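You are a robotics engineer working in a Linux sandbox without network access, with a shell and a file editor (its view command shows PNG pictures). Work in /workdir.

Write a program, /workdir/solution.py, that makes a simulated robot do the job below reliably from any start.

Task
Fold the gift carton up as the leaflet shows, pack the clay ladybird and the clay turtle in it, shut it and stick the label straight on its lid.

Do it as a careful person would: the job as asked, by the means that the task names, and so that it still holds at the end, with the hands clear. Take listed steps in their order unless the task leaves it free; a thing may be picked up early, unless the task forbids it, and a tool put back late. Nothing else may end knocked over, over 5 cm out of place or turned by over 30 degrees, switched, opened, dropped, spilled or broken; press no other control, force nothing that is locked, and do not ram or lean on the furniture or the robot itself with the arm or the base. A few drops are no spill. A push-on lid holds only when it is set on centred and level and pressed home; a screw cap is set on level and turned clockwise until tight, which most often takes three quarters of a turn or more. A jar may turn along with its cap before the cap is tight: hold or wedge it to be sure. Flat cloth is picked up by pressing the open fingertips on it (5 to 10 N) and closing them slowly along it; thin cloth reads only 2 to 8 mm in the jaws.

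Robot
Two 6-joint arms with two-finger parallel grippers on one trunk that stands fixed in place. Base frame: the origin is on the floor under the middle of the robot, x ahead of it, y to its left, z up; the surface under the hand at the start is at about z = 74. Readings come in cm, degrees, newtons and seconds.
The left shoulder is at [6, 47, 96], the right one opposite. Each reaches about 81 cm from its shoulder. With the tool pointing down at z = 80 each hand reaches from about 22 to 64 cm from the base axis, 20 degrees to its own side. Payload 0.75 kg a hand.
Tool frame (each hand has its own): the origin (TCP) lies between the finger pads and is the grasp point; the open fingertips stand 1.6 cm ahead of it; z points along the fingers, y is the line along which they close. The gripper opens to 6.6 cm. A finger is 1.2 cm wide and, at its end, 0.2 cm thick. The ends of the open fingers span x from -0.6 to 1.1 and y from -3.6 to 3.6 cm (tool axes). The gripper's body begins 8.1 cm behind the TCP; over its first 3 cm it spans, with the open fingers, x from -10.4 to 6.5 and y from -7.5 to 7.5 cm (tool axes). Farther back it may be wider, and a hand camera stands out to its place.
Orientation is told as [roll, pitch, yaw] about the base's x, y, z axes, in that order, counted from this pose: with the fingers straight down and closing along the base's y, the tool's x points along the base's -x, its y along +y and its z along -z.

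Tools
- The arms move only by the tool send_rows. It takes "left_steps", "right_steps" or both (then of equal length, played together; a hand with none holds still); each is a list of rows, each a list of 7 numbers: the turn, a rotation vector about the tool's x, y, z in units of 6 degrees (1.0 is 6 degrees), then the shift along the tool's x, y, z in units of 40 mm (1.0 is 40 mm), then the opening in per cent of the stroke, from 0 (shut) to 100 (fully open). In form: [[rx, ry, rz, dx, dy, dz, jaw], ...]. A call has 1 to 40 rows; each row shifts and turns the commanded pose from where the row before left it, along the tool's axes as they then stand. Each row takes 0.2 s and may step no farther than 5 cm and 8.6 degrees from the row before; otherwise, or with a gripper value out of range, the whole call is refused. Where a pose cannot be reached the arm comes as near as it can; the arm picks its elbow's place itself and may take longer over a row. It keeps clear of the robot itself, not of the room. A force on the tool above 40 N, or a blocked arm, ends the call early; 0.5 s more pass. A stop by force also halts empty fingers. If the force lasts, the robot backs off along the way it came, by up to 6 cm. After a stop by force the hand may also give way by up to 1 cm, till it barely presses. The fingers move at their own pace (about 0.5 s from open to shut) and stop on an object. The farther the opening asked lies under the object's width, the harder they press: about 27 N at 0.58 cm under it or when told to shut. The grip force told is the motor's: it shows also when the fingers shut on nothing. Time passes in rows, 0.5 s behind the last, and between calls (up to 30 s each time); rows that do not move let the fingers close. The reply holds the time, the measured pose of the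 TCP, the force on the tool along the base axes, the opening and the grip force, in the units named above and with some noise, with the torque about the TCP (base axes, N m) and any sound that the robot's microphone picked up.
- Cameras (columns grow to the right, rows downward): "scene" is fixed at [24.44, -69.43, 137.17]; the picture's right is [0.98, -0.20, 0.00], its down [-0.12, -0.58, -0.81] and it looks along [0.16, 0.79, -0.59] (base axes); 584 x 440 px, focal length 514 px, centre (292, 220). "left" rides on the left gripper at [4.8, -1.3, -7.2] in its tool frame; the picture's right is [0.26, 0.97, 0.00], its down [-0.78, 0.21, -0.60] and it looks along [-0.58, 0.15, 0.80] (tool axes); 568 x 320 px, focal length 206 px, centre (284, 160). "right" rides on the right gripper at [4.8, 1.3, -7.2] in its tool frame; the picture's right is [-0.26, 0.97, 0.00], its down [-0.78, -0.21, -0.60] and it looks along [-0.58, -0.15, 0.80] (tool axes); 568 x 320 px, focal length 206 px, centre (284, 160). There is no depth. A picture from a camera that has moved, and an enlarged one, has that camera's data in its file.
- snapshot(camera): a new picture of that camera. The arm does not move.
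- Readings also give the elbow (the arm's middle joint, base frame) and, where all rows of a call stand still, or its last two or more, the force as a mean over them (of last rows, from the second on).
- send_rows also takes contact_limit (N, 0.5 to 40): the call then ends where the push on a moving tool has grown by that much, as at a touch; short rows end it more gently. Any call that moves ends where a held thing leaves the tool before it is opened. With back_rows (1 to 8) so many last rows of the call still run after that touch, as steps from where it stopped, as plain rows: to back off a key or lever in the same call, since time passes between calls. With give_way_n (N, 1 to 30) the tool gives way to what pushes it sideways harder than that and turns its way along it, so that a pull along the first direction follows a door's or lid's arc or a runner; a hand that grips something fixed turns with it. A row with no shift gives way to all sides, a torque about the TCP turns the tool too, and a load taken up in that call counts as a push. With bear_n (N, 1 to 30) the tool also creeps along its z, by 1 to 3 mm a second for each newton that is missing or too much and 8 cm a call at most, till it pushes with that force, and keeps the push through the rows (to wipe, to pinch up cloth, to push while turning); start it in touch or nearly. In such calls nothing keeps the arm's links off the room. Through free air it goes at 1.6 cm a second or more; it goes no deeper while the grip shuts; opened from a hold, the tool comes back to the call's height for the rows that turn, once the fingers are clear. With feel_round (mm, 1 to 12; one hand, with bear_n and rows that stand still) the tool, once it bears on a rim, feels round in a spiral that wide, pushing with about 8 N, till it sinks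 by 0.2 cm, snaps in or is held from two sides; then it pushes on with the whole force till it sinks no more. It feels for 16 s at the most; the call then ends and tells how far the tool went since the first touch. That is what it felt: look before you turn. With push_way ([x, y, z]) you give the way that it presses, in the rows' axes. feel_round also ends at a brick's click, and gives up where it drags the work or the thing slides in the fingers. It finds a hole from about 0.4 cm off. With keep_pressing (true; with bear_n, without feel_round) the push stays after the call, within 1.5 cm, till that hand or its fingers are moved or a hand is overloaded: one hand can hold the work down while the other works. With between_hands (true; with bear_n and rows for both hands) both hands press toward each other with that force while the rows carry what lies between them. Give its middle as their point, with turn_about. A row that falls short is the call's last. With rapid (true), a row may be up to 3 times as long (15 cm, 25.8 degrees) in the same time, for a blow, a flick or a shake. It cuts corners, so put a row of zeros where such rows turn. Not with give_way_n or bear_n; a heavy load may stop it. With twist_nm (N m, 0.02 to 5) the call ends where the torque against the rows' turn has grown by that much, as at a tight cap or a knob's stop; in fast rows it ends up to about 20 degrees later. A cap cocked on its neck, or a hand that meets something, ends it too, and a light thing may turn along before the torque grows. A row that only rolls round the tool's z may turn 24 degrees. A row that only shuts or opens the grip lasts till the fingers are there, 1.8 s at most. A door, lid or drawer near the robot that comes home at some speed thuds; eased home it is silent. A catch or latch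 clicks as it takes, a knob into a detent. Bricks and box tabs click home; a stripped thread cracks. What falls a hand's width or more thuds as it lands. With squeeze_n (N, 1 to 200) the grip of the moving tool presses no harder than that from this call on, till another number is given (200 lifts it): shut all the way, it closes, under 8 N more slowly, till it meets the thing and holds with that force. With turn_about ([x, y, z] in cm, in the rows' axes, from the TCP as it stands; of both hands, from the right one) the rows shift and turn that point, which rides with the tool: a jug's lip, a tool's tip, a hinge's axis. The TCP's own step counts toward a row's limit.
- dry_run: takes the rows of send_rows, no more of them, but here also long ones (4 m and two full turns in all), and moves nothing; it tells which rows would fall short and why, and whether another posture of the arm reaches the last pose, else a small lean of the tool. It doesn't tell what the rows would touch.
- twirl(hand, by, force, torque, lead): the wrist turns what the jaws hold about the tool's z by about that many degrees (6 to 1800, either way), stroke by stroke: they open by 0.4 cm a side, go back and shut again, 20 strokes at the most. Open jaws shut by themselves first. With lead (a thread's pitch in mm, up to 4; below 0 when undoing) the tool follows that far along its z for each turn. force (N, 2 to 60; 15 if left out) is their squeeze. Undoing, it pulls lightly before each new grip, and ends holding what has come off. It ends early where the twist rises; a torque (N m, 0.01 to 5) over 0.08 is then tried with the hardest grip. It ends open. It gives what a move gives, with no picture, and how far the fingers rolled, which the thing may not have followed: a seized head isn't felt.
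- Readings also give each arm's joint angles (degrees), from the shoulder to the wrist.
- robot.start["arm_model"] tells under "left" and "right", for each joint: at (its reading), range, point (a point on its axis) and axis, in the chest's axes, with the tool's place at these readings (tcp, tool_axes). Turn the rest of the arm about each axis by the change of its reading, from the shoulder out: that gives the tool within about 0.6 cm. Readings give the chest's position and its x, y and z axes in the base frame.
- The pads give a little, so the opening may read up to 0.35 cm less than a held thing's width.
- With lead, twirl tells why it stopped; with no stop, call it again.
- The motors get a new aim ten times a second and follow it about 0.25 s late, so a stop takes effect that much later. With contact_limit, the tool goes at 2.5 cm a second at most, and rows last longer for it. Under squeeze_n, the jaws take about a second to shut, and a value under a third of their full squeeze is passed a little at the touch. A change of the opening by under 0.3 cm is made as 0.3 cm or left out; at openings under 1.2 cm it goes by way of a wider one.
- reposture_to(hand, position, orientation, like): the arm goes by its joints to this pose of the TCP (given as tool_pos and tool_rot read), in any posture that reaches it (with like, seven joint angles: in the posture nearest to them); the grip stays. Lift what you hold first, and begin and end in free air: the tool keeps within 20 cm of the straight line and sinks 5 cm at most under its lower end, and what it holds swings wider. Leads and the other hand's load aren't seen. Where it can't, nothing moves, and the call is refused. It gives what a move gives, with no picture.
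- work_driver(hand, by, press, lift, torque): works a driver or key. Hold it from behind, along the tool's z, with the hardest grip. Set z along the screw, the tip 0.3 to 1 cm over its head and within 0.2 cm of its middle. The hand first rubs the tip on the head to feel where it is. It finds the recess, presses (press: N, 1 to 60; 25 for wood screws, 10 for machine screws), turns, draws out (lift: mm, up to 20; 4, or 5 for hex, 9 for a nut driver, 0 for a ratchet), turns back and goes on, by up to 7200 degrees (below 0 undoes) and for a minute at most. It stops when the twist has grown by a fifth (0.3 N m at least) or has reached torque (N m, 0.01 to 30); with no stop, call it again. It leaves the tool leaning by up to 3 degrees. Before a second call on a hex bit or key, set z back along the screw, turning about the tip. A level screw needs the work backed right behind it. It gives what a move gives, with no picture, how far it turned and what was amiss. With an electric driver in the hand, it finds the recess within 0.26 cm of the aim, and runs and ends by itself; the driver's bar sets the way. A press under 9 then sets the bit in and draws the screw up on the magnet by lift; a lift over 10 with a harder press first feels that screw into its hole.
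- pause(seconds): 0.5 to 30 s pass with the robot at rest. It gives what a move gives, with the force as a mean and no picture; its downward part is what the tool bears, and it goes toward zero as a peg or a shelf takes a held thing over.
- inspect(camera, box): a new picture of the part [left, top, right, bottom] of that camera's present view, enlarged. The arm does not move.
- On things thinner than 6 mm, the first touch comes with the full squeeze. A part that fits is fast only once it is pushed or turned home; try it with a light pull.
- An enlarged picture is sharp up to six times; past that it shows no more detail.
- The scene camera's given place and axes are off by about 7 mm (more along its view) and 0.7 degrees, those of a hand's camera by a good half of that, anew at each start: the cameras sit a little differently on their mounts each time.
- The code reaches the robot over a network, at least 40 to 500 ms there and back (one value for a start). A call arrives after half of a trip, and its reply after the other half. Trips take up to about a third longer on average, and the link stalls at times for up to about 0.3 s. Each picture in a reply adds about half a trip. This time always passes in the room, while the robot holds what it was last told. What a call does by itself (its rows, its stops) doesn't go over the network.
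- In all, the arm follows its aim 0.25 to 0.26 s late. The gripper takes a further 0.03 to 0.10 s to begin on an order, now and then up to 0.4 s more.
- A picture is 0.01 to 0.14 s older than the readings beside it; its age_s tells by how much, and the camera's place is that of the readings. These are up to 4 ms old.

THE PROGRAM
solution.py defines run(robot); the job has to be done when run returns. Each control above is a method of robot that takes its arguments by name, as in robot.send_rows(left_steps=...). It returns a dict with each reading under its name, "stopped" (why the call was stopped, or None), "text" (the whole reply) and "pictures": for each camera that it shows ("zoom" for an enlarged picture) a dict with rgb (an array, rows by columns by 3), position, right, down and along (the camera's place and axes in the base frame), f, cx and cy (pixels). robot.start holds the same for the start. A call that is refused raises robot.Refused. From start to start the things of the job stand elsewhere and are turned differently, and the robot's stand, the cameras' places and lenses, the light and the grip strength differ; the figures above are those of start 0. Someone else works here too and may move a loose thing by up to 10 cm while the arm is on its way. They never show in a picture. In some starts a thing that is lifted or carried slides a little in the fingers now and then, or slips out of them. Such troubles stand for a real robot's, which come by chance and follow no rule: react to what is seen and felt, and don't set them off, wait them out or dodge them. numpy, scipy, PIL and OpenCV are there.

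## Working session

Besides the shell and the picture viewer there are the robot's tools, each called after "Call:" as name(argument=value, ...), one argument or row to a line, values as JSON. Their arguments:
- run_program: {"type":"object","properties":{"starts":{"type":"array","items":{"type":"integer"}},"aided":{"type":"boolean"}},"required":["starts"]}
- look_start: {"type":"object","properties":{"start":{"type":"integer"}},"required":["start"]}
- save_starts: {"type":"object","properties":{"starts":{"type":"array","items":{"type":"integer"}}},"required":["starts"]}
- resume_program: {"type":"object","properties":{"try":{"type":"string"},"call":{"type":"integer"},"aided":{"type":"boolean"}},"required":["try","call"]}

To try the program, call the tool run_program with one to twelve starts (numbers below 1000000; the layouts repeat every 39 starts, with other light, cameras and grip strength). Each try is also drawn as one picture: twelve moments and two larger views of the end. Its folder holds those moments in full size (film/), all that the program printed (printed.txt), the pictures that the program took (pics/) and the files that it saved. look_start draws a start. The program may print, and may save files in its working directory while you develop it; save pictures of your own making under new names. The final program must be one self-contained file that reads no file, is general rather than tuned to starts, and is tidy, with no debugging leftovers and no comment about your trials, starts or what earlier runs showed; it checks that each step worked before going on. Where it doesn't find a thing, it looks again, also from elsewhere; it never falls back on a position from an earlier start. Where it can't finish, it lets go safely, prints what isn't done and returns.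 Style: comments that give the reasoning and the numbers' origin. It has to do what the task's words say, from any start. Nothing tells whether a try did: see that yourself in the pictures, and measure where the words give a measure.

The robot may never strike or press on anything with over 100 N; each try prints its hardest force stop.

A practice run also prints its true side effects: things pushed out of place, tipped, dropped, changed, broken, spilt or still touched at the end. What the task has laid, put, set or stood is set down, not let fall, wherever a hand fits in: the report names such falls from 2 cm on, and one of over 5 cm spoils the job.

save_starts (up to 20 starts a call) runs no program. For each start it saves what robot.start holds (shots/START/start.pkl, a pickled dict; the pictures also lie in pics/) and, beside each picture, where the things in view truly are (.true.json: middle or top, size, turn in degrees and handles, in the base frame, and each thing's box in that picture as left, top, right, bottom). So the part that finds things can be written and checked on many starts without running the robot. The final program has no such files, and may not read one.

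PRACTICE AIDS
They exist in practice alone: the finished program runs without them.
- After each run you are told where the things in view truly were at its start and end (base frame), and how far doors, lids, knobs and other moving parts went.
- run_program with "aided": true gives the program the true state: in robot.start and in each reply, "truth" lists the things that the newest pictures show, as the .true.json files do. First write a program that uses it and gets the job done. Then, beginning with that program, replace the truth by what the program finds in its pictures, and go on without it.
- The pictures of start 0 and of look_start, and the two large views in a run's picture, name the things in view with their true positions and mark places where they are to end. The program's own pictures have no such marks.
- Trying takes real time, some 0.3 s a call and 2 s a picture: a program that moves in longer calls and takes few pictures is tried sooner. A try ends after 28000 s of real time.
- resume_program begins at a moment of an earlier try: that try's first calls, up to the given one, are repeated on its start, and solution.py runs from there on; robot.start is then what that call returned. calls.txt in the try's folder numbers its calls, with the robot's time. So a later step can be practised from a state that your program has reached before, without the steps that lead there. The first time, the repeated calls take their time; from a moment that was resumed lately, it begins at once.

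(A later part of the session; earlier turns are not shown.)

```bash
cd /workdir/src; cat core.py
```

```text
import re

import cv2
import numpy as np
from scipy import ndimage
from scipy.optimize import least_squares
from scipy.spatial.transform import Rotation

# Lengths are in cm and angles in degrees throughout.
HANDS = ("left", "right")
SIDE = {"left": 1.0, "right": -1.0}
OTHER = {"left": "right", "right": "left"}


class Failed(Exception):
    """A step did not work and there is no safe way to go on with it."""


class Upset(Exception):
    """A move was stopped or a thing left the fingers; the step is worth another try after a fresh look."""


def vec(*numbers):
    return np.array(numbers, float)


def unit(v):
    return v / np.linalg.norm(v)


def cos(angle):
    return np.cos(np.radians(angle))


def sin(angle):
    return np.sin(np.radians(angle))


def atan2(y, x):
    return np.degrees(np.arctan2(y, x))


def acos(value):
    return np.degrees(np.arccos(np.clip(value, -1, 1)))


def rot_x(a):
    return np.array([[1, 0, 0], [0, cos(a), -sin(a)], [0, sin(a), cos(a)]])


def rot_y(a):
    return np.array([[cos(a), 0, sin(a)], [0, 1, 0], [-sin(a), 0, cos(a)]])


def rot_z(a):
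    return np.array([[cos(a), -sin(a), 0], [sin(a), cos(a), 0], [0, 0, 1]])


def rot_vec(v):
    return Rotation.from_rotvec(v, degrees=True).as_matrix()


def turn_of(R):
    return Rotation.from_matrix(R).as_rotvec(degrees=True)


UP = vec(0, 0, 1)

# ---------------------------------------------------------------------------------------------
# The arms
# ---------------------------------------------------------------------------------------------

FINGERS_DOWN = np.diag([-1.0, 1.0, -1.0])
# Link lengths as robot.start["arm_model"] gives them.
UPPER_ARM = vec(5.955, 0, 30.0)
FOREARM = 30.0
WRIST_TO_TCP = 19.97
# The middle of the fingers' 1 cm wide end in the tool frame. All poses below are poses of this point.
TIP = vec(0.3, 0, 1.6)
STROKE = 6.6
ROW_TIME = 0.2
# How far each joint stays behind its command through friction, as its readings show in free air; at shoulder
# and elbow it grows with each cm of the lever that the arm's weight has, and so does their sag.
DEAD_BAND = vec(0.22, 0.15, 0.30, 0.25, 0.27, 0.25)
DEAD_BAND_PER_CM = vec(0, 0.019, 0.009, 0, 0, 0)
SAG_PER_CM = vec(0, 0.030, 0.014, 0, 0, 0)
# The joints' stiffness in N m per radian. The waist and the rolling joints are by far the softest, so a plain
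# command into a thing makes the fingers skid sideways; a push is therefore worked out joint by joint.
STIFFNESS = vec(43, 265, 227, 10, 37, 10)


def aim(heading, lean, roll=0.0):
    """Fingers leaning from straight down towards a heading; at roll 0 the jaws close level."""
    return rot_z(heading) @ rot_y(-lean) @ rot_z(roll) @ FINGERS_DOWN


class Pose:
    """Where the fingertips are, how the tool is turned, how far the jaws are open, and the push (N) they give."""

    def __init__(self, p, R, gap=0.0, push=(0, 0, 0)):
        self.p, self.R, self.gap, self.push = np.array(p, float), R, gap, np.array(push, float)

    def shifted(self, by):
        return Pose(self.p + by, self.R, self.gap)

    def opened(self, gap):
        return Pose(self.p, self.R, gap)

    def towards(self, other, part):
        return Pose(self.p + part * (other.p - self.p), self.R @ rot_vec(part * turn_of(self.R.T @ other.R)),
                    self.gap + part * (other.gap - self.gap), self.push + part * (other.push - self.push))

    def least_rows_to(self, other):
        """A row may go 5 cm and 8.6 degrees."""
        return 1 + int(max(np.linalg.norm(other.p - self.p) / 4.8, np.linalg.norm(turn_of(self.R.T @ other.R)) / 8.4))

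    def rows_to(self, other, speed):
        """Rows for an even pace; a sideways newton winds the command up by about 1 cm and 2 degrees."""
        push = np.linalg.norm((other.push - self.push) * vec(1, 1, 0.25))
        return int(np.ceil(max(np.linalg.norm(other.p - self.p) / (speed * ROW_TIME),
                               (np.linalg.norm(turn_of(self.R.T @ other.R)) + 2.5 * push) / 6.0,
                               abs(other.gap - self.gap) / (2 * speed * ROW_TIME), 1) - 0.05))


class Arm:
    """One arm: its kinematics, the errors of its readings, and the command that it was last given."""

    def __init__(self, name, start):
        self.name = name
        self.shoulder = vec(*start["chest position"]) + vec(*start["arm_model"][name]["point"][1])
        p, R = self.tcp_read(start)
        camera = Camera(start["pictures"][name])
        self.mount = R.T @ (camera.p - p), R.T @ camera.R
        # Joint zeros (6), shift and turn of the camera's mount (6), shift and turn of the shoulder (6).
        self.errors = np.zeros(18)
        self.command = Pose(p, R, STROKE)
        self.joints = self.joints_read(start)
        self.gap = STROKE
        self.push = np.zeros(3)
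        self.sense = np.zeros(6)
        # For each joint: how much of the usual friction and sag it has, and a steady miss; and their covariance.
        self.habits = np.tile(vec(1, 0.7, 0), (6, 1))
        self.doubts = np.tile(np.diag(vec(0.3, 0.7, 0.12) ** 2), (6, 1, 1))
        self.holding = False

    def tcp_read(self, reply):
        turn = Rotation.from_euler("xyz", reply[self.name + "_tool_rot"], degrees=True).as_matrix()
        return vec(*reply[self.name + "_tool_pos"]), turn @ FINGERS_DOWN

    def joints_read(self, reply):
        """Taken from the pose, which is read more finely than the joints are."""
        return self.inverse(*self.tcp_read(reply), reply[self.name + "_joint angles"][5] < 0)

    def forward(self, q):
        upper = rot_z(q[0]) @ rot_y(q[1])
        fore = upper @ rot_y(q[2])
        R = fore @ rot_z(q[3]) @ rot_y(q[4]) @ rot_z(q[5])
        return self.shoulder + upper @ UPPER_ARM + FOREARM * fore[:, 2] + WRIST_TO_TCP * R[:, 2], R

    def wind_up(self, q, push):
        """How far each joint must be commanded past its place for the fingertips to give this push."""
        upper = rot_z(q[0]) @ rot_y(q[1])
        fore = upper @ rot_y(q[2])
        elbow = self.shoulder + upper @ UPPER_ARM
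        wrist = elbow + FOREARM * fore[:, 2]
        p, R = self.forward(q)
        axes = np.array([UP, upper[:, 1], upper[:, 1], fore[:, 2], (fore @ rot_z(q[3]))[:, 1], R[:, 2]])
        levers = (p + R @ TIP - np.array([self.shoulder, self.shoulder, elbow, wrist, wrist, wrist])) / 100
        return np.degrees(np.cross(axes, levers) @ push / STIFFNESS)

    def inverse(self, p, R, cocked):
        """The elbow-up posture. The wrist bends down as at the start, or is cocked up for a hand that lies flat."""
        wrist = p - WRIST_TO_TCP * R[:, 2] - self.shoulder
        far, upper, crank = np.linalg.norm(wrist), np.linalg.norm(UPPER_ARM), atan2(UPPER_ARM[0], UPPER_ARM[2])
        waist = atan2(wrist[1], wrist[0])
        shoulder = acos(wrist[2] / far) - acos((upper ** 2 + far ** 2 - FOREARM ** 2) / (2 * upper * far)) - crank
        elbow = acos((far ** 2 - upper ** 2 - FOREARM ** 2) / (2 * upper * FOREARM)) + crank
        M = (rot_z(waist) @ rot_y(shoulder + elbow)).T @ R
        s = -1 if cocked else 1
        return vec(waist, shoulder, elbow,
                   atan2(s * M[1, 2], s * M[0, 2]), s * acos(M[2, 2]), atan2(s * M[2, 1], -s * M[2, 0]))

    def tcp_true(self, q, errors=None):
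        e = self.errors if errors is None else errors
        p, R = self.forward(q + e[:6])
        tilt = rot_vec(e[15:])
        return self.shoulder + tilt @ (p - self.shoulder) + e[12:15], tilt @ R

    def pose_at(self, q, gap, push=(0, 0, 0)):
        p, R = self.tcp_true(q)
        return Pose(p + R @ TIP, R, gap, push)

    def joints_for(self, pose, cocked=None):
        """The joint readings at which the fingertips truly have this pose; the wrist stays as it is unless told."""
        cocked = self.joints[4] < 0 if cocked is None else cocked
        tilt = rot_vec(self.errors[15:])
        p = self.shoulder + tilt.T @ (pose.p - pose.R @ TIP - self.errors[12:15] - self.shoulder)
        return self.inverse(p, tilt.T @ pose.R, cocked) - self.errors[:6]

    def joints_of_picture(self, camera):
        R = camera.R @ self.mount[1].T
        return self.inverse(camera.p - R @ self.mount[0], R, self.joints[4] < 0)

    def camera_at(self, q, errors=None):
        e = self.errors if errors is None else errors
        p, R = self.tcp_true(q, e)
        return p + R @ (self.mount[0] + e[6:9]), R @ rot_vec(e[9:12]) @ self.mount[1]

    def heading_to(self, p):
        return atan2(p[1] - self.shoulder[1], p[0] - self.shoulder[0])

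    def reaches(self, pose, cocked=None):
        """The joints' ranges, less a margin, and clear of the stretched elbow and the straight wrist."""
        q = self.joints_for(pose, cocked)
        return q[1] < 68 and 25 < q[2] < 172 and abs(q[3]) < 160 and -102 < q[4] < 123 and abs(q[4]) > 8 \
            and abs(q[5]) < 172

    def parked(self, end):
        """Joints with the arm drawn up and the wrist nearly straight, its rolls half way to those of the end."""
        rolls = (self.joints + end) / 2
        return vec(-30 * SIDE[self.name], -10, 115, rolls[3], 14 * np.sign(self.joints[4]), rolls[5])

    @property
    def goal(self):
        return self.pose_at(self.joints, self.gap, self.push)

    def lag_terms(self):
        """For each joint, what friction, sag and a steady miss would each ask to be added to its command."""
        q = self.joints
        fore, hand = FOREARM * sin(q[1] + q[2]), WRIST_TO_TCP * (rot_z(-q[0]) @ self.forward(q)[1])[0, 2]
        levers = vec(0, (rot_y(q[1]) @ UPPER_ARM)[0] + 0.7 * fore + 0.2 * hand, fore + 0.3 * hand, 0, 0, 0)
        return np.c_[(DEAD_BAND + DEAD_BAND_PER_CM * abs(levers)) * self.sense, -SAG_PER_CM * levers, np.ones(6)]

    def learn(self, reply):
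        """After a move in free air: a Kalman step on the habits. A joint's rest scatters by 0.2 degrees."""
        misses = np.clip(self.joints - self.joints_read(reply), -1.5, 1.5)
        for terms, miss, habit, doubt in zip(self.lag_terms(), misses, self.habits, self.doubts):
            gain = doubt @ terms / (terms @ doubt @ terms + 0.2 ** 2)
            habit += gain * miss
            doubt -= 0.8 * np.outer(gain, terms @ doubt)

    def command_for(self, q, gap, push):
        """Takes the next goal. Each joint is led by its dead band in the sense that it moves, and held up."""
        self.sense = np.clip(self.sense + (q - self.joints) / 0.08, -1, 1)
        self.joints, self.gap, self.push = q, gap, push
        return Pose(*self.forward(q + (self.lag_terms() * self.habits).sum(1) + self.wind_up(q, push)), gap)

    def row_to(self, command):
        last, self.command = self.command, command
        row = [*(turn_of(last.R.T @ command.R) / 6), *(last.R.T @ (command.p - last.p) / 4),
               np.clip(100 * command.gap / STROKE, 0, 100)]
        return [float(number) for number in row]

    def stay(self, reply):
        """Gives up the goal and takes the place where the arm is instead."""
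        self.joints, self.sense, self.push = self.joints_read(reply), np.zeros(6), np.zeros(3)


class Hands:
    """Moves both arms in true coordinates and takes pictures whose camera places are corrected."""

    def __init__(self, robot):
        self.robot = robot
        self.reply = robot.start
        self.arms = {name: Arm(name, robot.start) for name in HANDS}
        self.scene_place = None

    def call(self, control, **arguments):
        reply = getattr(self.robot, control)(**arguments)
        if "left_tool_pos" in reply:
            self.reply = reply
        return reply

    def goal(self, hand):
        return self.arms[hand].goal

    def pose(self, hand):
        arm = self.arms[hand]
        return arm.pose_at(arm.joints_read(self.reply), self.reply[hand + "_finger_gap"])

    def lag(self, hand):
        """How far the fingertips are held off their goal: the arm is soft, so this is our sense of touch."""
        return self.pose(hand).p - self.goal(hand).p

    def play(self, ways, hold=0, **options):
        """Plays lists of (joints, gap, push) for the hands together; a hand with no list keeps its goal."""
        count = max(len(way) for way in ways.values()) + hold
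        ways = {hand: ways.get(hand, [(arm.joints, arm.gap, arm.push)]) for hand, arm in self.arms.items()}
        done, restarts = 0, 0
        while done < count:
            rows, marks = {hand: [] for hand in HANDS}, []
            while done < count and len(marks) < 34:
                commands = {hand: self.arms[hand].command_for(*way[min(done, len(way) - 1)])
                            for hand, way in ways.items()}
                parts = max(self.arms[hand].command.least_rows_to(commands[hand]) for hand in HANDS)
                for left in range(parts, 0, -1):
                    marks.append(done)
                    for hand, arm in self.arms.items():
                        rows[hand].append(arm.row_to(arm.command.towards(commands[hand], 1 / left)))
                done += 1
            reply = self.call("send_rows", left_steps=rows["left"], right_steps=rows["right"], **options)
            stop = reply["stopped"] or ("out of reach" if "out of reach" in reply["text"] else "")
            if not stop:
                continue
            # After a stop the robot takes both hands' measured poses as their commands.
            for arm in self.arms.values():
                arm.command = Pose(*arm.tcp_read(reply), arm.gap)
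            # Card that slides between the closing jaws, as it should in a pinch, is also told as lost.
            lost = re.search(r"row (\d+) \((left|right) hand\): the held thing left", reply["text"])
            if lost and not self.arms[lost[2]].holding and restarts < 4:
                done, restarts = marks[min(int(lost[1]), len(marks)) - 1], restarts + 1
                continue
            for arm in self.arms.values():
                arm.stay(reply)
            raise Upset(stop)

    def move(self, paths, speed=8.0, **options):
        """Straight lines through the poses {hand: pose or list}; the hands pass their n-th poses together."""
        paths = {hand: path if isinstance(path, list) else [path] for hand, path in paths.items()}
        here = {hand: self.goal(hand) for hand in paths}
        ways = {hand: [] for hand in paths}
        for index in range(max(len(path) for path in paths.values())):
            there = {hand: path[min(index, len(path) - 1)] for hand, path in paths.items()}
            count = max(here[hand].rows_to(there[hand], speed) for hand in paths)
            for hand in paths:
                between = [here[hand].towards(there[hand], (k + 1) / count) for k in range(count)]
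                ways[hand] += [(self.arms[hand].joints_for(pose), pose.gap, pose.push) for pose in between]
            here = there
        self.play(ways, **options)

    def turn_joints(self, ends, gaps, speed=20.0, **options):
        count = 1.0
        for hand, end in ends.items():
            arm = self.arms[hand]
            marks = [arm.forward(arm.joints + part * (end - arm.joints)) for part in np.linspace(0, 1, 13)]
            for (p, R), (next_p, next_R) in zip(marks, marks[1:]):
                count = max(count, 12 * np.linalg.norm(next_p - p) / (speed * ROW_TIME),
                            12 * np.linalg.norm(turn_of(R.T @ next_R)) / 6.2)
        parts = np.linspace(0, 1, int(np.ceil(count)) + 1)[1:]
        ways = {}
        for hand, end in ends.items():
            q, gap = self.arms[hand].joints, self.arms[hand].gap
            ways[hand] = [(q + part * (end - q), gap + part * (gaps[hand] - gap), np.zeros(3)) for part in parts]
        self.play(ways, **options)

    def swing(self, poses, speed=20.0, cocked=(), **options):
        """Through free air by the joints, so that a wrist never turns the short way into its end stop."""
        ends = {hand: self.arms[hand].joints_for(pose, hand in cocked) for hand, pose in poses.items()}
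        gaps = {hand: pose.gap for hand, pose in poses.items()}
        # Rows cannot take a wrist through its straight posture; that is done high up, by a short reposture.
        flips = {hand: self.arms[hand].parked(end) for hand, end in ends.items()
                 if end[4] * self.arms[hand].joints[4] < 0}
        if flips:
            self.turn_joints(flips, gaps, speed)
        for hand, q in flips.items():
            self.reposture(hand, q * vec(1, 1, 1, 1, -1, 1))
        self.turn_joints(ends, gaps, speed, **options)
        for hand in poses:
            self.arms[hand].learn(self.reply)

    def reposture(self, hand, q):
        arm = self.arms[hand]
        p, R = arm.forward(q)
        mirror = -SIDE[hand]  # the left arm reads its waist and rolls the other way round
        like = [mirror * q[0], q[1], 0.0, q[2], mirror * q[3], q[4], mirror * q[5]]
        self.call("reposture_to", hand=hand, position=p.tolist(), like=[float(angle) for angle in like],
                  orientation=Rotation.from_matrix(R @ FINGERS_DOWN).as_euler("xyz", degrees=True).tolist())
        arm.command, arm.joints, arm.sense = Pose(p, R, arm.gap), q, np.zeros(6)

    def settle(self, *hands, within=0.2):
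        """In free air: learns from what the joints still miss, till the fingertips are on their goal."""
        for _ in range(2):
            off = [hand for hand in hands if np.linalg.norm(self.lag(hand)) > within]
            for hand in off:
                self.arms[hand].learn(self.reply)
            if off:
                self.move({hand: self.goal(hand) for hand in off})

    def look(self, name, box=None):
        if box is None:
            camera = Camera(self.call("snapshot", camera=name)["pictures"][name])
        else:
            camera = Camera(self.call("inspect", camera=name, box=[int(b) for b in box])["pictures"]["zoom"])
        if name in self.arms:
            camera.joints = self.arms[name].joints_of_picture(camera)
            camera.p, camera.R = self.arms[name].camera_at(camera.joints)
        elif self.scene_place is not None:
            camera.p, camera.R = self.scene_place
        return camera
```

```bash
cd /workdir/src; cat see.py carton.py
```

```text
# ---------------------------------------------------------------------------------------------
# Pictures
# ---------------------------------------------------------------------------------------------

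class Camera:
    """A picture with the place of the camera that took it."""

    def __init__(self, picture):
        self.rgb = np.asarray(picture["rgb"], np.float32)
        self.p = vec(*picture["position"])
        u, _, v = np.linalg.svd(np.stack([picture["right"], picture["down"], picture["along"]], 1))
        self.R = u @ v
        self.f = float(picture["f"])
        self.centre = vec(picture["cx"], picture["cy"]) - 0.5
        self.joints = None

    def project(self, points, place=None):
        p, R = place or (self.p, self.R)
        local = (points - p) @ R
        return self.centre + self.f * local[..., :2] / np.maximum(local[..., 2:], 1e-3)

    def rays(self, pixels):
        pixels = np.asarray(pixels, float)
        return np.concatenate([(pixels - self.centre) / self.f, np.ones(pixels.shape[:-1] + (1,))], -1) @ self.R.T

    def on_level(self, pixels, z):
        rays = self.rays(pixels)
        return self.p + rays * (z - self.p[2]) / rays[..., 2:]

    def colours(self, pixels):
        """Colours at a two-dimensional array of pixels; black outside the picture."""
        pixels = np.clip(pixels, -10, 5000).astype(np.float32)
        return cv2.remap(self.rgb, pixels[..., 0], pixels[..., 1], cv2.INTER_LINEAR)


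def is_pink(colours):
    r, g, b = np.moveaxis(colours, -1, 0)
    return (r > 1.17 * g) & (r < 2.1 * g) & (b > 0.88 * g) & (r > 1.05 * b) & (r > 40)


def is_blue(colours):
    r, g, b = np.moveaxis(colours, -1, 0)
    return (b > 1.15 * r) & (g > 1.03 * r) & (b > 35)


# ---------------------------------------------------------------------------------------------
# The flat blank, which is also the target that the arms are calibrated on
# ---------------------------------------------------------------------------------------------

BOARD = 74.6
CARD = 0.3
HALF_OUTLINE = [
    (-9.65, 0), (-9.96, 0.75), (-10.7, 1.08), (-10.7, 8.1), (-10.5, 8.15), (-10.4, 10.05), (-8.95, 12.48),
    (-5.6, 12.48), (-5.17, 12.05), (-5.0, 12.05), (-5.0, 14.35), (-4.58, 14.4), (-4.25, 20.62), (-1.05, 20.62),
    (-0.8, 20.95), (0.8, 20.95), (1.05, 20.62), (4.25, 20.62), (4.58, 14.4), (5.0, 14.35), (5.0, 12.05),
    (5.17, 12.05), (5.6, 12.48), (8.95, 12.48), (10.45, 10.05), (10.6, 8.2), (10.85, 8.1), (10.95, 7.3),
    (11.2, 8.2), (11.55, 9.0), (12.05, 9.7), (12.85, 10.55), (14.15, 11.6), (15.0, 12.22), (17.9, 12.22),
    (19.65, 7.35), (20.3, 7.35), (20.4, 6.8), (23.5, 6.8), (24.2, 6.65), (24.93, 6.15), (25.43, 5.4), (25.6, 4.7)]
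OUTLINE = np.array(HALF_OUTLINE + [(x, -y) for x, y in HALF_OUTLINE[:0:-1]])


class Frame:
    """The carton's place: origin on the board under the middle of its floor, x towards the lid, y to the left."""

    def __init__(self, x, y, yaw, tilt=0.0, lift=0.0):
        """In a hand, the carton may be lifted, and tilted about its back crease so that its front rises."""
        self.x, self.y, self.yaw, self.tilt, self.lift = x, y, yaw, tilt, lift
        self.R = rot_z(yaw) @ rot_y(tilt)
        self.origin = vec(x, y, BOARD + lift) + (rot_z(yaw) - self.R) @ vec(4.9, 0, CARD / 2)

    @property
    def numbers(self):
        return vec(self.x, self.y, self.yaw, self.tilt, self.lift)

    def point(self, local):
        return np.asarray(local, float) @ self.R.T + self.origin

    def local(self, point):
        return (point - self.origin) @ self.R

    def pose(self, local, R, gap=0.0, push=(0, 0, 0)):
        return Pose(self.point(local), self.R @ R, gap, self.R @ push)


def outline_marks():
    """Points every 3.5 mm along the straight parts of the blank's upper edge, with their outward normals."""
    points, normals = [], []
    for a, b in zip(OUTLINE, np.roll(OUTLINE, -1, 0)):
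        length = np.linalg.norm(b - a)
        if length > 0.75:
            along = (b - a) / length
            for s in np.linspace(0.3, length - 0.3, int(length / 0.35)):
                points.append([*(a + s * along), CARD])
                normals.append([-along[1], along[0], 0])
    return np.array(points), np.array(normals)


MARKS, MARK_NORMALS = outline_marks()


def find_blank(cameras):
    """Matches the blank's shape, pink with blue around it, on a plan view made from the pictures."""
    cell = 0.5
    xs, ys = np.arange(-5, 85, cell), np.arange(-60, 60, cell)
    grid = np.stack([*np.meshgrid(xs, ys), np.full((len(ys), len(xs)), BOARD + CARD)], -1)
    seen = [camera.colours(camera.project(grid)) for camera in cameras]
    plan = np.clip(sum(1.0 * is_pink(colours) - 1.0 * is_blue(colours) for colours in seen), -1, 1)
    best = 0.0, None
    for yaw in range(-20, 21, 2):
        shape = np.zeros((121, 121), np.uint8)
        cv2.fillPoly(shape, [np.round(OUTLINE @ rot_z(yaw)[:2, :2].T / cell + 60).astype(np.int32)], 1)
        template = 2.0 * shape - cv2.dilate(shape, np.ones((13, 13), np.uint8))
        scores = cv2.matchTemplate(plan.astype(np.float32), template.astype(np.float32), cv2.TM_CCORR)
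        row, column = np.unravel_index(scores.argmax(), scores.shape)
        score = scores.max() / np.abs(template).sum()
        if score > best[0]:
            best = score, Frame(xs[column + 60], ys[row + 60], yaw)
    return best[1] if best[0] > 0.25 else None


def blank_edges(camera, place, frame, reach):
    """Seeks the step from pink to blue within so many pixels of each mark: (which marks, where, normals)."""
    points, normals = frame.point(MARKS), MARK_NORMALS @ frame.R.T
    pixels = camera.project(points, place)
    across = (camera.project(points + 0.05 * np.cross(normals, UP), place) - pixels)[:, ::-1] * vec(1, -1)
    across /= np.linalg.norm(across, axis=1, keepdims=True) + 1e-9
    across *= np.sign((across * (camera.project(points + 0.05 * normals, place) - pixels)).sum(1))[:, None]
    steps = np.arange(-reach - 5, reach + 5.1, 0.5)
    colours = camera.colours(pixels[:, None] + steps[None, :, None] * across[:, None])
    fall = -ndimage.gaussian_filter1d(colours[..., 0] - 0.5 * colours[..., 2], 1.5, axis=1, order=1)
    pink, blue = is_pink(colours), is_blue(colours)
    fits = np.roll(pink, 5, 1) & np.roll(pink, 8, 1) & ~np.roll(pink, -8, 1)
    fits &= np.roll(blue, -6, 1) | np.roll(blue, -10, 1)
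    fits[:, :10] = fits[:, -10:] = False
    scores = np.where(fits, fall, 0) * np.exp(-0.5 * (steps / reach) ** 2)
    found = np.flatnonzero(scores.max(1) > 1.5)
    peak = scores.argmax(1)[found]
    before, at, after = (fall[found, peak + k] for k in (-1, 0, 1))
    offset = steps[peak] + 0.5 * np.clip(0.5 * (before - after) / (before - 2 * at + after - 1e-9), -1, 1)
    return found, pixels[found] + offset[:, None] * across[found], across[found]


def edge_misses(camera, place, frame, edges):
    found, pixels, across = edges
    return ((camera.project(frame.point(MARKS[found]), place) - pixels) * across).sum(1)


def locate_camera(camera, frame):
    """The camera's place as the blank's outline shows it, and the edges; None where the outline does not fit."""
    starts = [(camera.p, camera.R)]
    seeming = find_blank([camera])
    if seeming is not None:
        starts.append((frame.point(seeming.local(camera.p)), frame.R @ seeming.R.T @ camera.R))
    best = 60, None
    for p, R in starts:
        def place(x):
            return p + x[:3], rot_vec(x[3:]) @ R

        x = np.zeros(6)
        for reach in (30, 20, 12, 6, 3, 3):
            edges = blank_edges(camera, place(x), frame, reach)
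            stiffness = vec(1, 1, 1, 0.4, 0.4, 0.4) * reach / 10
            x = least_squares(lambda x: np.r_[edge_misses(camera, place(x), frame, edges), x * stiffness], x,
                              loss="cauchy", f_scale=reach / 6, max_nfev=20).x
        close = abs(edge_misses(camera, place(x), frame, edges)) < 0.8
        if close.sum() > best[0] and close.mean() > 0.7:
            best = close.sum(), (place(x), edges)
    return best[1]


# The corners of the open fingertips that stand highest in a hand camera's picture, in the tool frame.
FINGER_CORNERS = np.array([[0.78, -3.38, 1.6], [0.78, 3.38, 1.6]])


def finger_corners(cameras, arm):
    """The fingers are what stays dark in all of a hand's pictures; returns the pixels of their corners."""
    bright = np.percentile([camera.rgb[..., 0] for camera in cameras], 85, axis=0).astype(np.float32)
    corners = []
    for guess, inward in zip(cameras[0].project(FINGER_CORNERS, arm.mount), (1, -1)):
        left, top = np.round(guess).astype(int) - 40
        patch = cv2.resize(bright[top:top + 80, left:left + 80], None, fx=4, fy=4, interpolation=cv2.INTER_CUBIC)
        dark = patch < 0.5 * (np.percentile(patch, 2) + np.percentile(patch, 70))
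        labels, count = ndimage.label(dark)
        rows, columns = np.nonzero(labels == 1 + np.argmax(ndimage.sum(dark, labels, range(1, count + 1))))
        k = np.argmin(rows - 0.4 * inward * columns)
        corners.append(vec(left, top) + (vec(columns[k], rows[k]) - 1.5) / 4)
    return np.array(corners)


# The spread to be expected of Arm.errors, from the robot's description.
ERROR_SPREAD = np.repeat([1.5, 2.5, 0.4, 0.4, 0.2, 0.4], 3)


def fit_arms(hands, frame, views, corners=None):
    """Fits both arms' errors and the blank's place to all (hand, camera, edges) at once; returns the place."""
    def misses(x):
        errors = dict(zip(HANDS, x[3:].reshape(2, 18)))
        # Neighbouring marks share their errors, so each counts for much less than its 0.3 pixel of noise.
        parts = [edge_misses(camera, hands.arms[hand].camera_at(camera.joints, errors[hand]), Frame(*x[:3]), edges)
                 for hand, camera, edges in views]
        parts = [0.5 * np.sign(part) * np.sqrt(np.log1p(part ** 2) + 0.05 * part ** 2) for part in parts]
        for hand, e in errors.items():
            parts.append(e / ERROR_SPREAD)
            if corners:
                p, R = hands.arms[hand].mount
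                camera = next(view[1] for view in views if view[0] == hand)
                miss = camera.project(FINGER_CORNERS, (p + e[6:9], rot_vec(e[9:12]) @ R)) - corners[hand]
                parts.append(2.0 * miss.ravel())
        return np.concatenate(parts)

    x = least_squares(misses, np.r_[frame.x, frame.y, frame.yaw, *(hands.arms[hand].errors for hand in HANDS)],
                      max_nfev=25).x
    for hand, errors in zip(HANDS, x[3:].reshape(2, 18)):
        hands.arms[hand].errors = errors
    return Frame(*x[:3])


def rest_pose(hand):
    """High up beside the robot, clear of the other hand's work and of the scene camera's view."""
    return Pose(vec(30, 32 * SIDE[hand], 100), aim(-30 * SIDE[hand], 10), STROKE)


# Views of the blank for the left hand (mirrored for the right): fingertips' place, heading against the arm's
# own, lean and roll. They differ in every joint, so that each joint's zero shows.
SURVEY = [((0, 6, 13), 0, 15, 0), ((8, 13, 12), 0, 35, -80), ((7, 3, 11), -25, 30, -130),
          ((2, 17, 10), -50, 30, -20), ((1, 4, 11), 35, 35, 60), ((6, 14, 14), 0, 0, -60)]


def calibrate(hands):
    """Finds the blank, and from pictures of it how far the arms and cameras are from what they read."""
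    frame = find_blank([Camera(picture) for picture in hands.robot.start["pictures"].values()])
    if frame is None:
        hands.swing({hand: Pose(vec(30, 14 * SIDE[hand], 102), aim(0, -15), STROKE) for hand in HANDS})
        frame = find_blank([hands.look(name) for name in ("left", "right", "scene")])
    if frame is None:
        raise Failed("the flat carton was not found")
    views, pictures = [], {hand: [] for hand in HANDS}
    for index in range(len(SURVEY)):
        poses = {}
        for hand in HANDS:
            # The right hand takes the views in the opposite order: one hand is out while the other is in.
            (x, y, z), heading, lean, roll = SURVEY[index if hand == "left" else -1 - index]
            p = frame.point((x, y * SIDE[hand], z))
            poses[hand] = Pose(p, aim(hands.arms[hand].heading_to(p) + heading * SIDE[hand], lean, roll * SIDE[hand]),
                               STROKE)
            while not hands.arms[hand].reaches(poses[hand]) and abs(poses[hand].p[1]) < 40:
                poses[hand] = poses[hand].shifted(vec(0, SIDE[hand], 0))
        hands.swing(poses, hold=2)
        for hand in HANDS:
            camera = hands.look(hand)
            pictures[hand].append(camera)
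            located = locate_camera(camera, frame)
            if located:
                views.append((hand, camera, located[1]))
        if index in (0, 2) and views:
            frame = fit_arms(hands, frame, views)
    if any(sum(view[0] == hand for view in views) < 3 for hand in HANDS):
        raise Failed("the hands' cameras did not see the flat carton well enough")
    frame = fit_arms(hands, frame, views, {hand: finger_corners(pictures[hand], hands.arms[hand]) for hand in HANDS})
    DBG.calibrated(hands, frame, views, pictures)
    return frame


# ---------------------------------------------------------------------------------------------
# The carton as stiff panels on creases
# ---------------------------------------------------------------------------------------------

class Panel:
    """A panel of the flat blank: the panel that carries it, its crease and its outline."""

    def __init__(self, parent, out, crease, corners):
        self.parent = parent
        self.out = vec(*out, 0)
        self.axis = np.cross(self.out, UP)
        self.pivot = crease * self.out + CARD / 2 * UP
        corners = np.array(corners, float)
        if cv2.contourArea(corners.astype(np.float32), oriented=True) < 0:
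            corners = corners[::-1]
        self.corners = np.c_[corners, np.full(len(corners), CARD / 2)]


def make_panels():
    def about_x(half):
        return half + [(x, -y) for x, y in half[::-1] if y]

    def about_y(half):
        return half + [(-x, y) for x, y in half[::-1]]

    ear = [(5.1, 8.0), (5.17, 12.05), (5.6, 12.48), (8.95, 12.48), (10.42, 10.05), (10.55, 8.0)]
    wing = [(10.95, 7.2), (11.2, 8.2), (11.55, 9.0), (12.05, 9.7), (12.85, 10.55), (15.0, 12.22), (17.9, 12.22),
            (19.7, 7.2)]
    panels = {
        "floor": Panel(None, (1, 0), 0, about_x([(-4.9, 8.3), (4.9, 8.3)])),
        "front": Panel("floor", (-1, 0), 4.9,
                       about_x([(-4.9, 8.1), (-10.7, 8.1), (-10.7, 1.08), (-9.96, 0.75), (-9.65, 0)])),
        "back": Panel("floor", (1, 0), 4.9, about_x([(4.9, 8.1), (10.8, 8.1)])),
        "lid": Panel("back", (1, 0), 10.8, about_x([(10.8, 7.3), (20.3, 7.3)])),
        "tuck": Panel("lid", (1, 0), 20.3,
                      about_x([(20.3, 6.8), (23.5, 6.8), (24.2, 6.65), (24.93, 6.15), (25.43, 5.4), (25.6, 4.7)]))}
    for side, s in SIDE.items():
        for name, parent, crease, corners in (
                ("front ear", "front", 8.0, [(-x, y) for x, y in ear]),
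                ("back ear", "back", 8.0, ear),
                ("wing", "lid", 7.2, wing),
                ("outer", "floor", 8.3, about_y([(5.0, 8.3), (5.0, 14.2)])),
                ("rim", side + " outer", 14.2, about_y([(4.58, 14.2), (4.56, 14.87)])),
                ("inner", side + " rim", 14.87, about_y([(4.56, 14.87), (4.25, 20.62), (1.05, 20.62), (0.8, 20.95)]))):
            panels[side + " " + name] = Panel(parent, (0, s), crease, [(x, s * y) for x, y in corners])
    return panels


PANELS = make_panels()


class Carton:
    """Where the carton stands and how far each crease is folded."""

    def __init__(self, frame, angles=None):
        self.frame = frame
        self.angles = {**dict.fromkeys(PANELS, 0.0), **(angles or {})}

    def folded(self, angles):
        return Carton(self.frame, {**self.angles, **angles})

    def place(self, name):
        """(R, t) that take a point of the flat blank to where its panel now holds it, in the carton's frame."""
        panel = PANELS[name]
        if panel.parent is None:
            return np.eye(3), np.zeros(3)
        R, t = self.place(panel.parent)
        fold = rot_vec(panel.axis * self.angles[name])
        return R @ fold, t + R @ (panel.pivot - fold @ panel.pivot)

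    def spot(self, name, x, y, off=0.0):
        """A point of a panel, so far off its middle plane towards the carton's inside."""
        R, t = self.place(name)
        return R @ vec(x, y, CARD / 2 + off) + t
```

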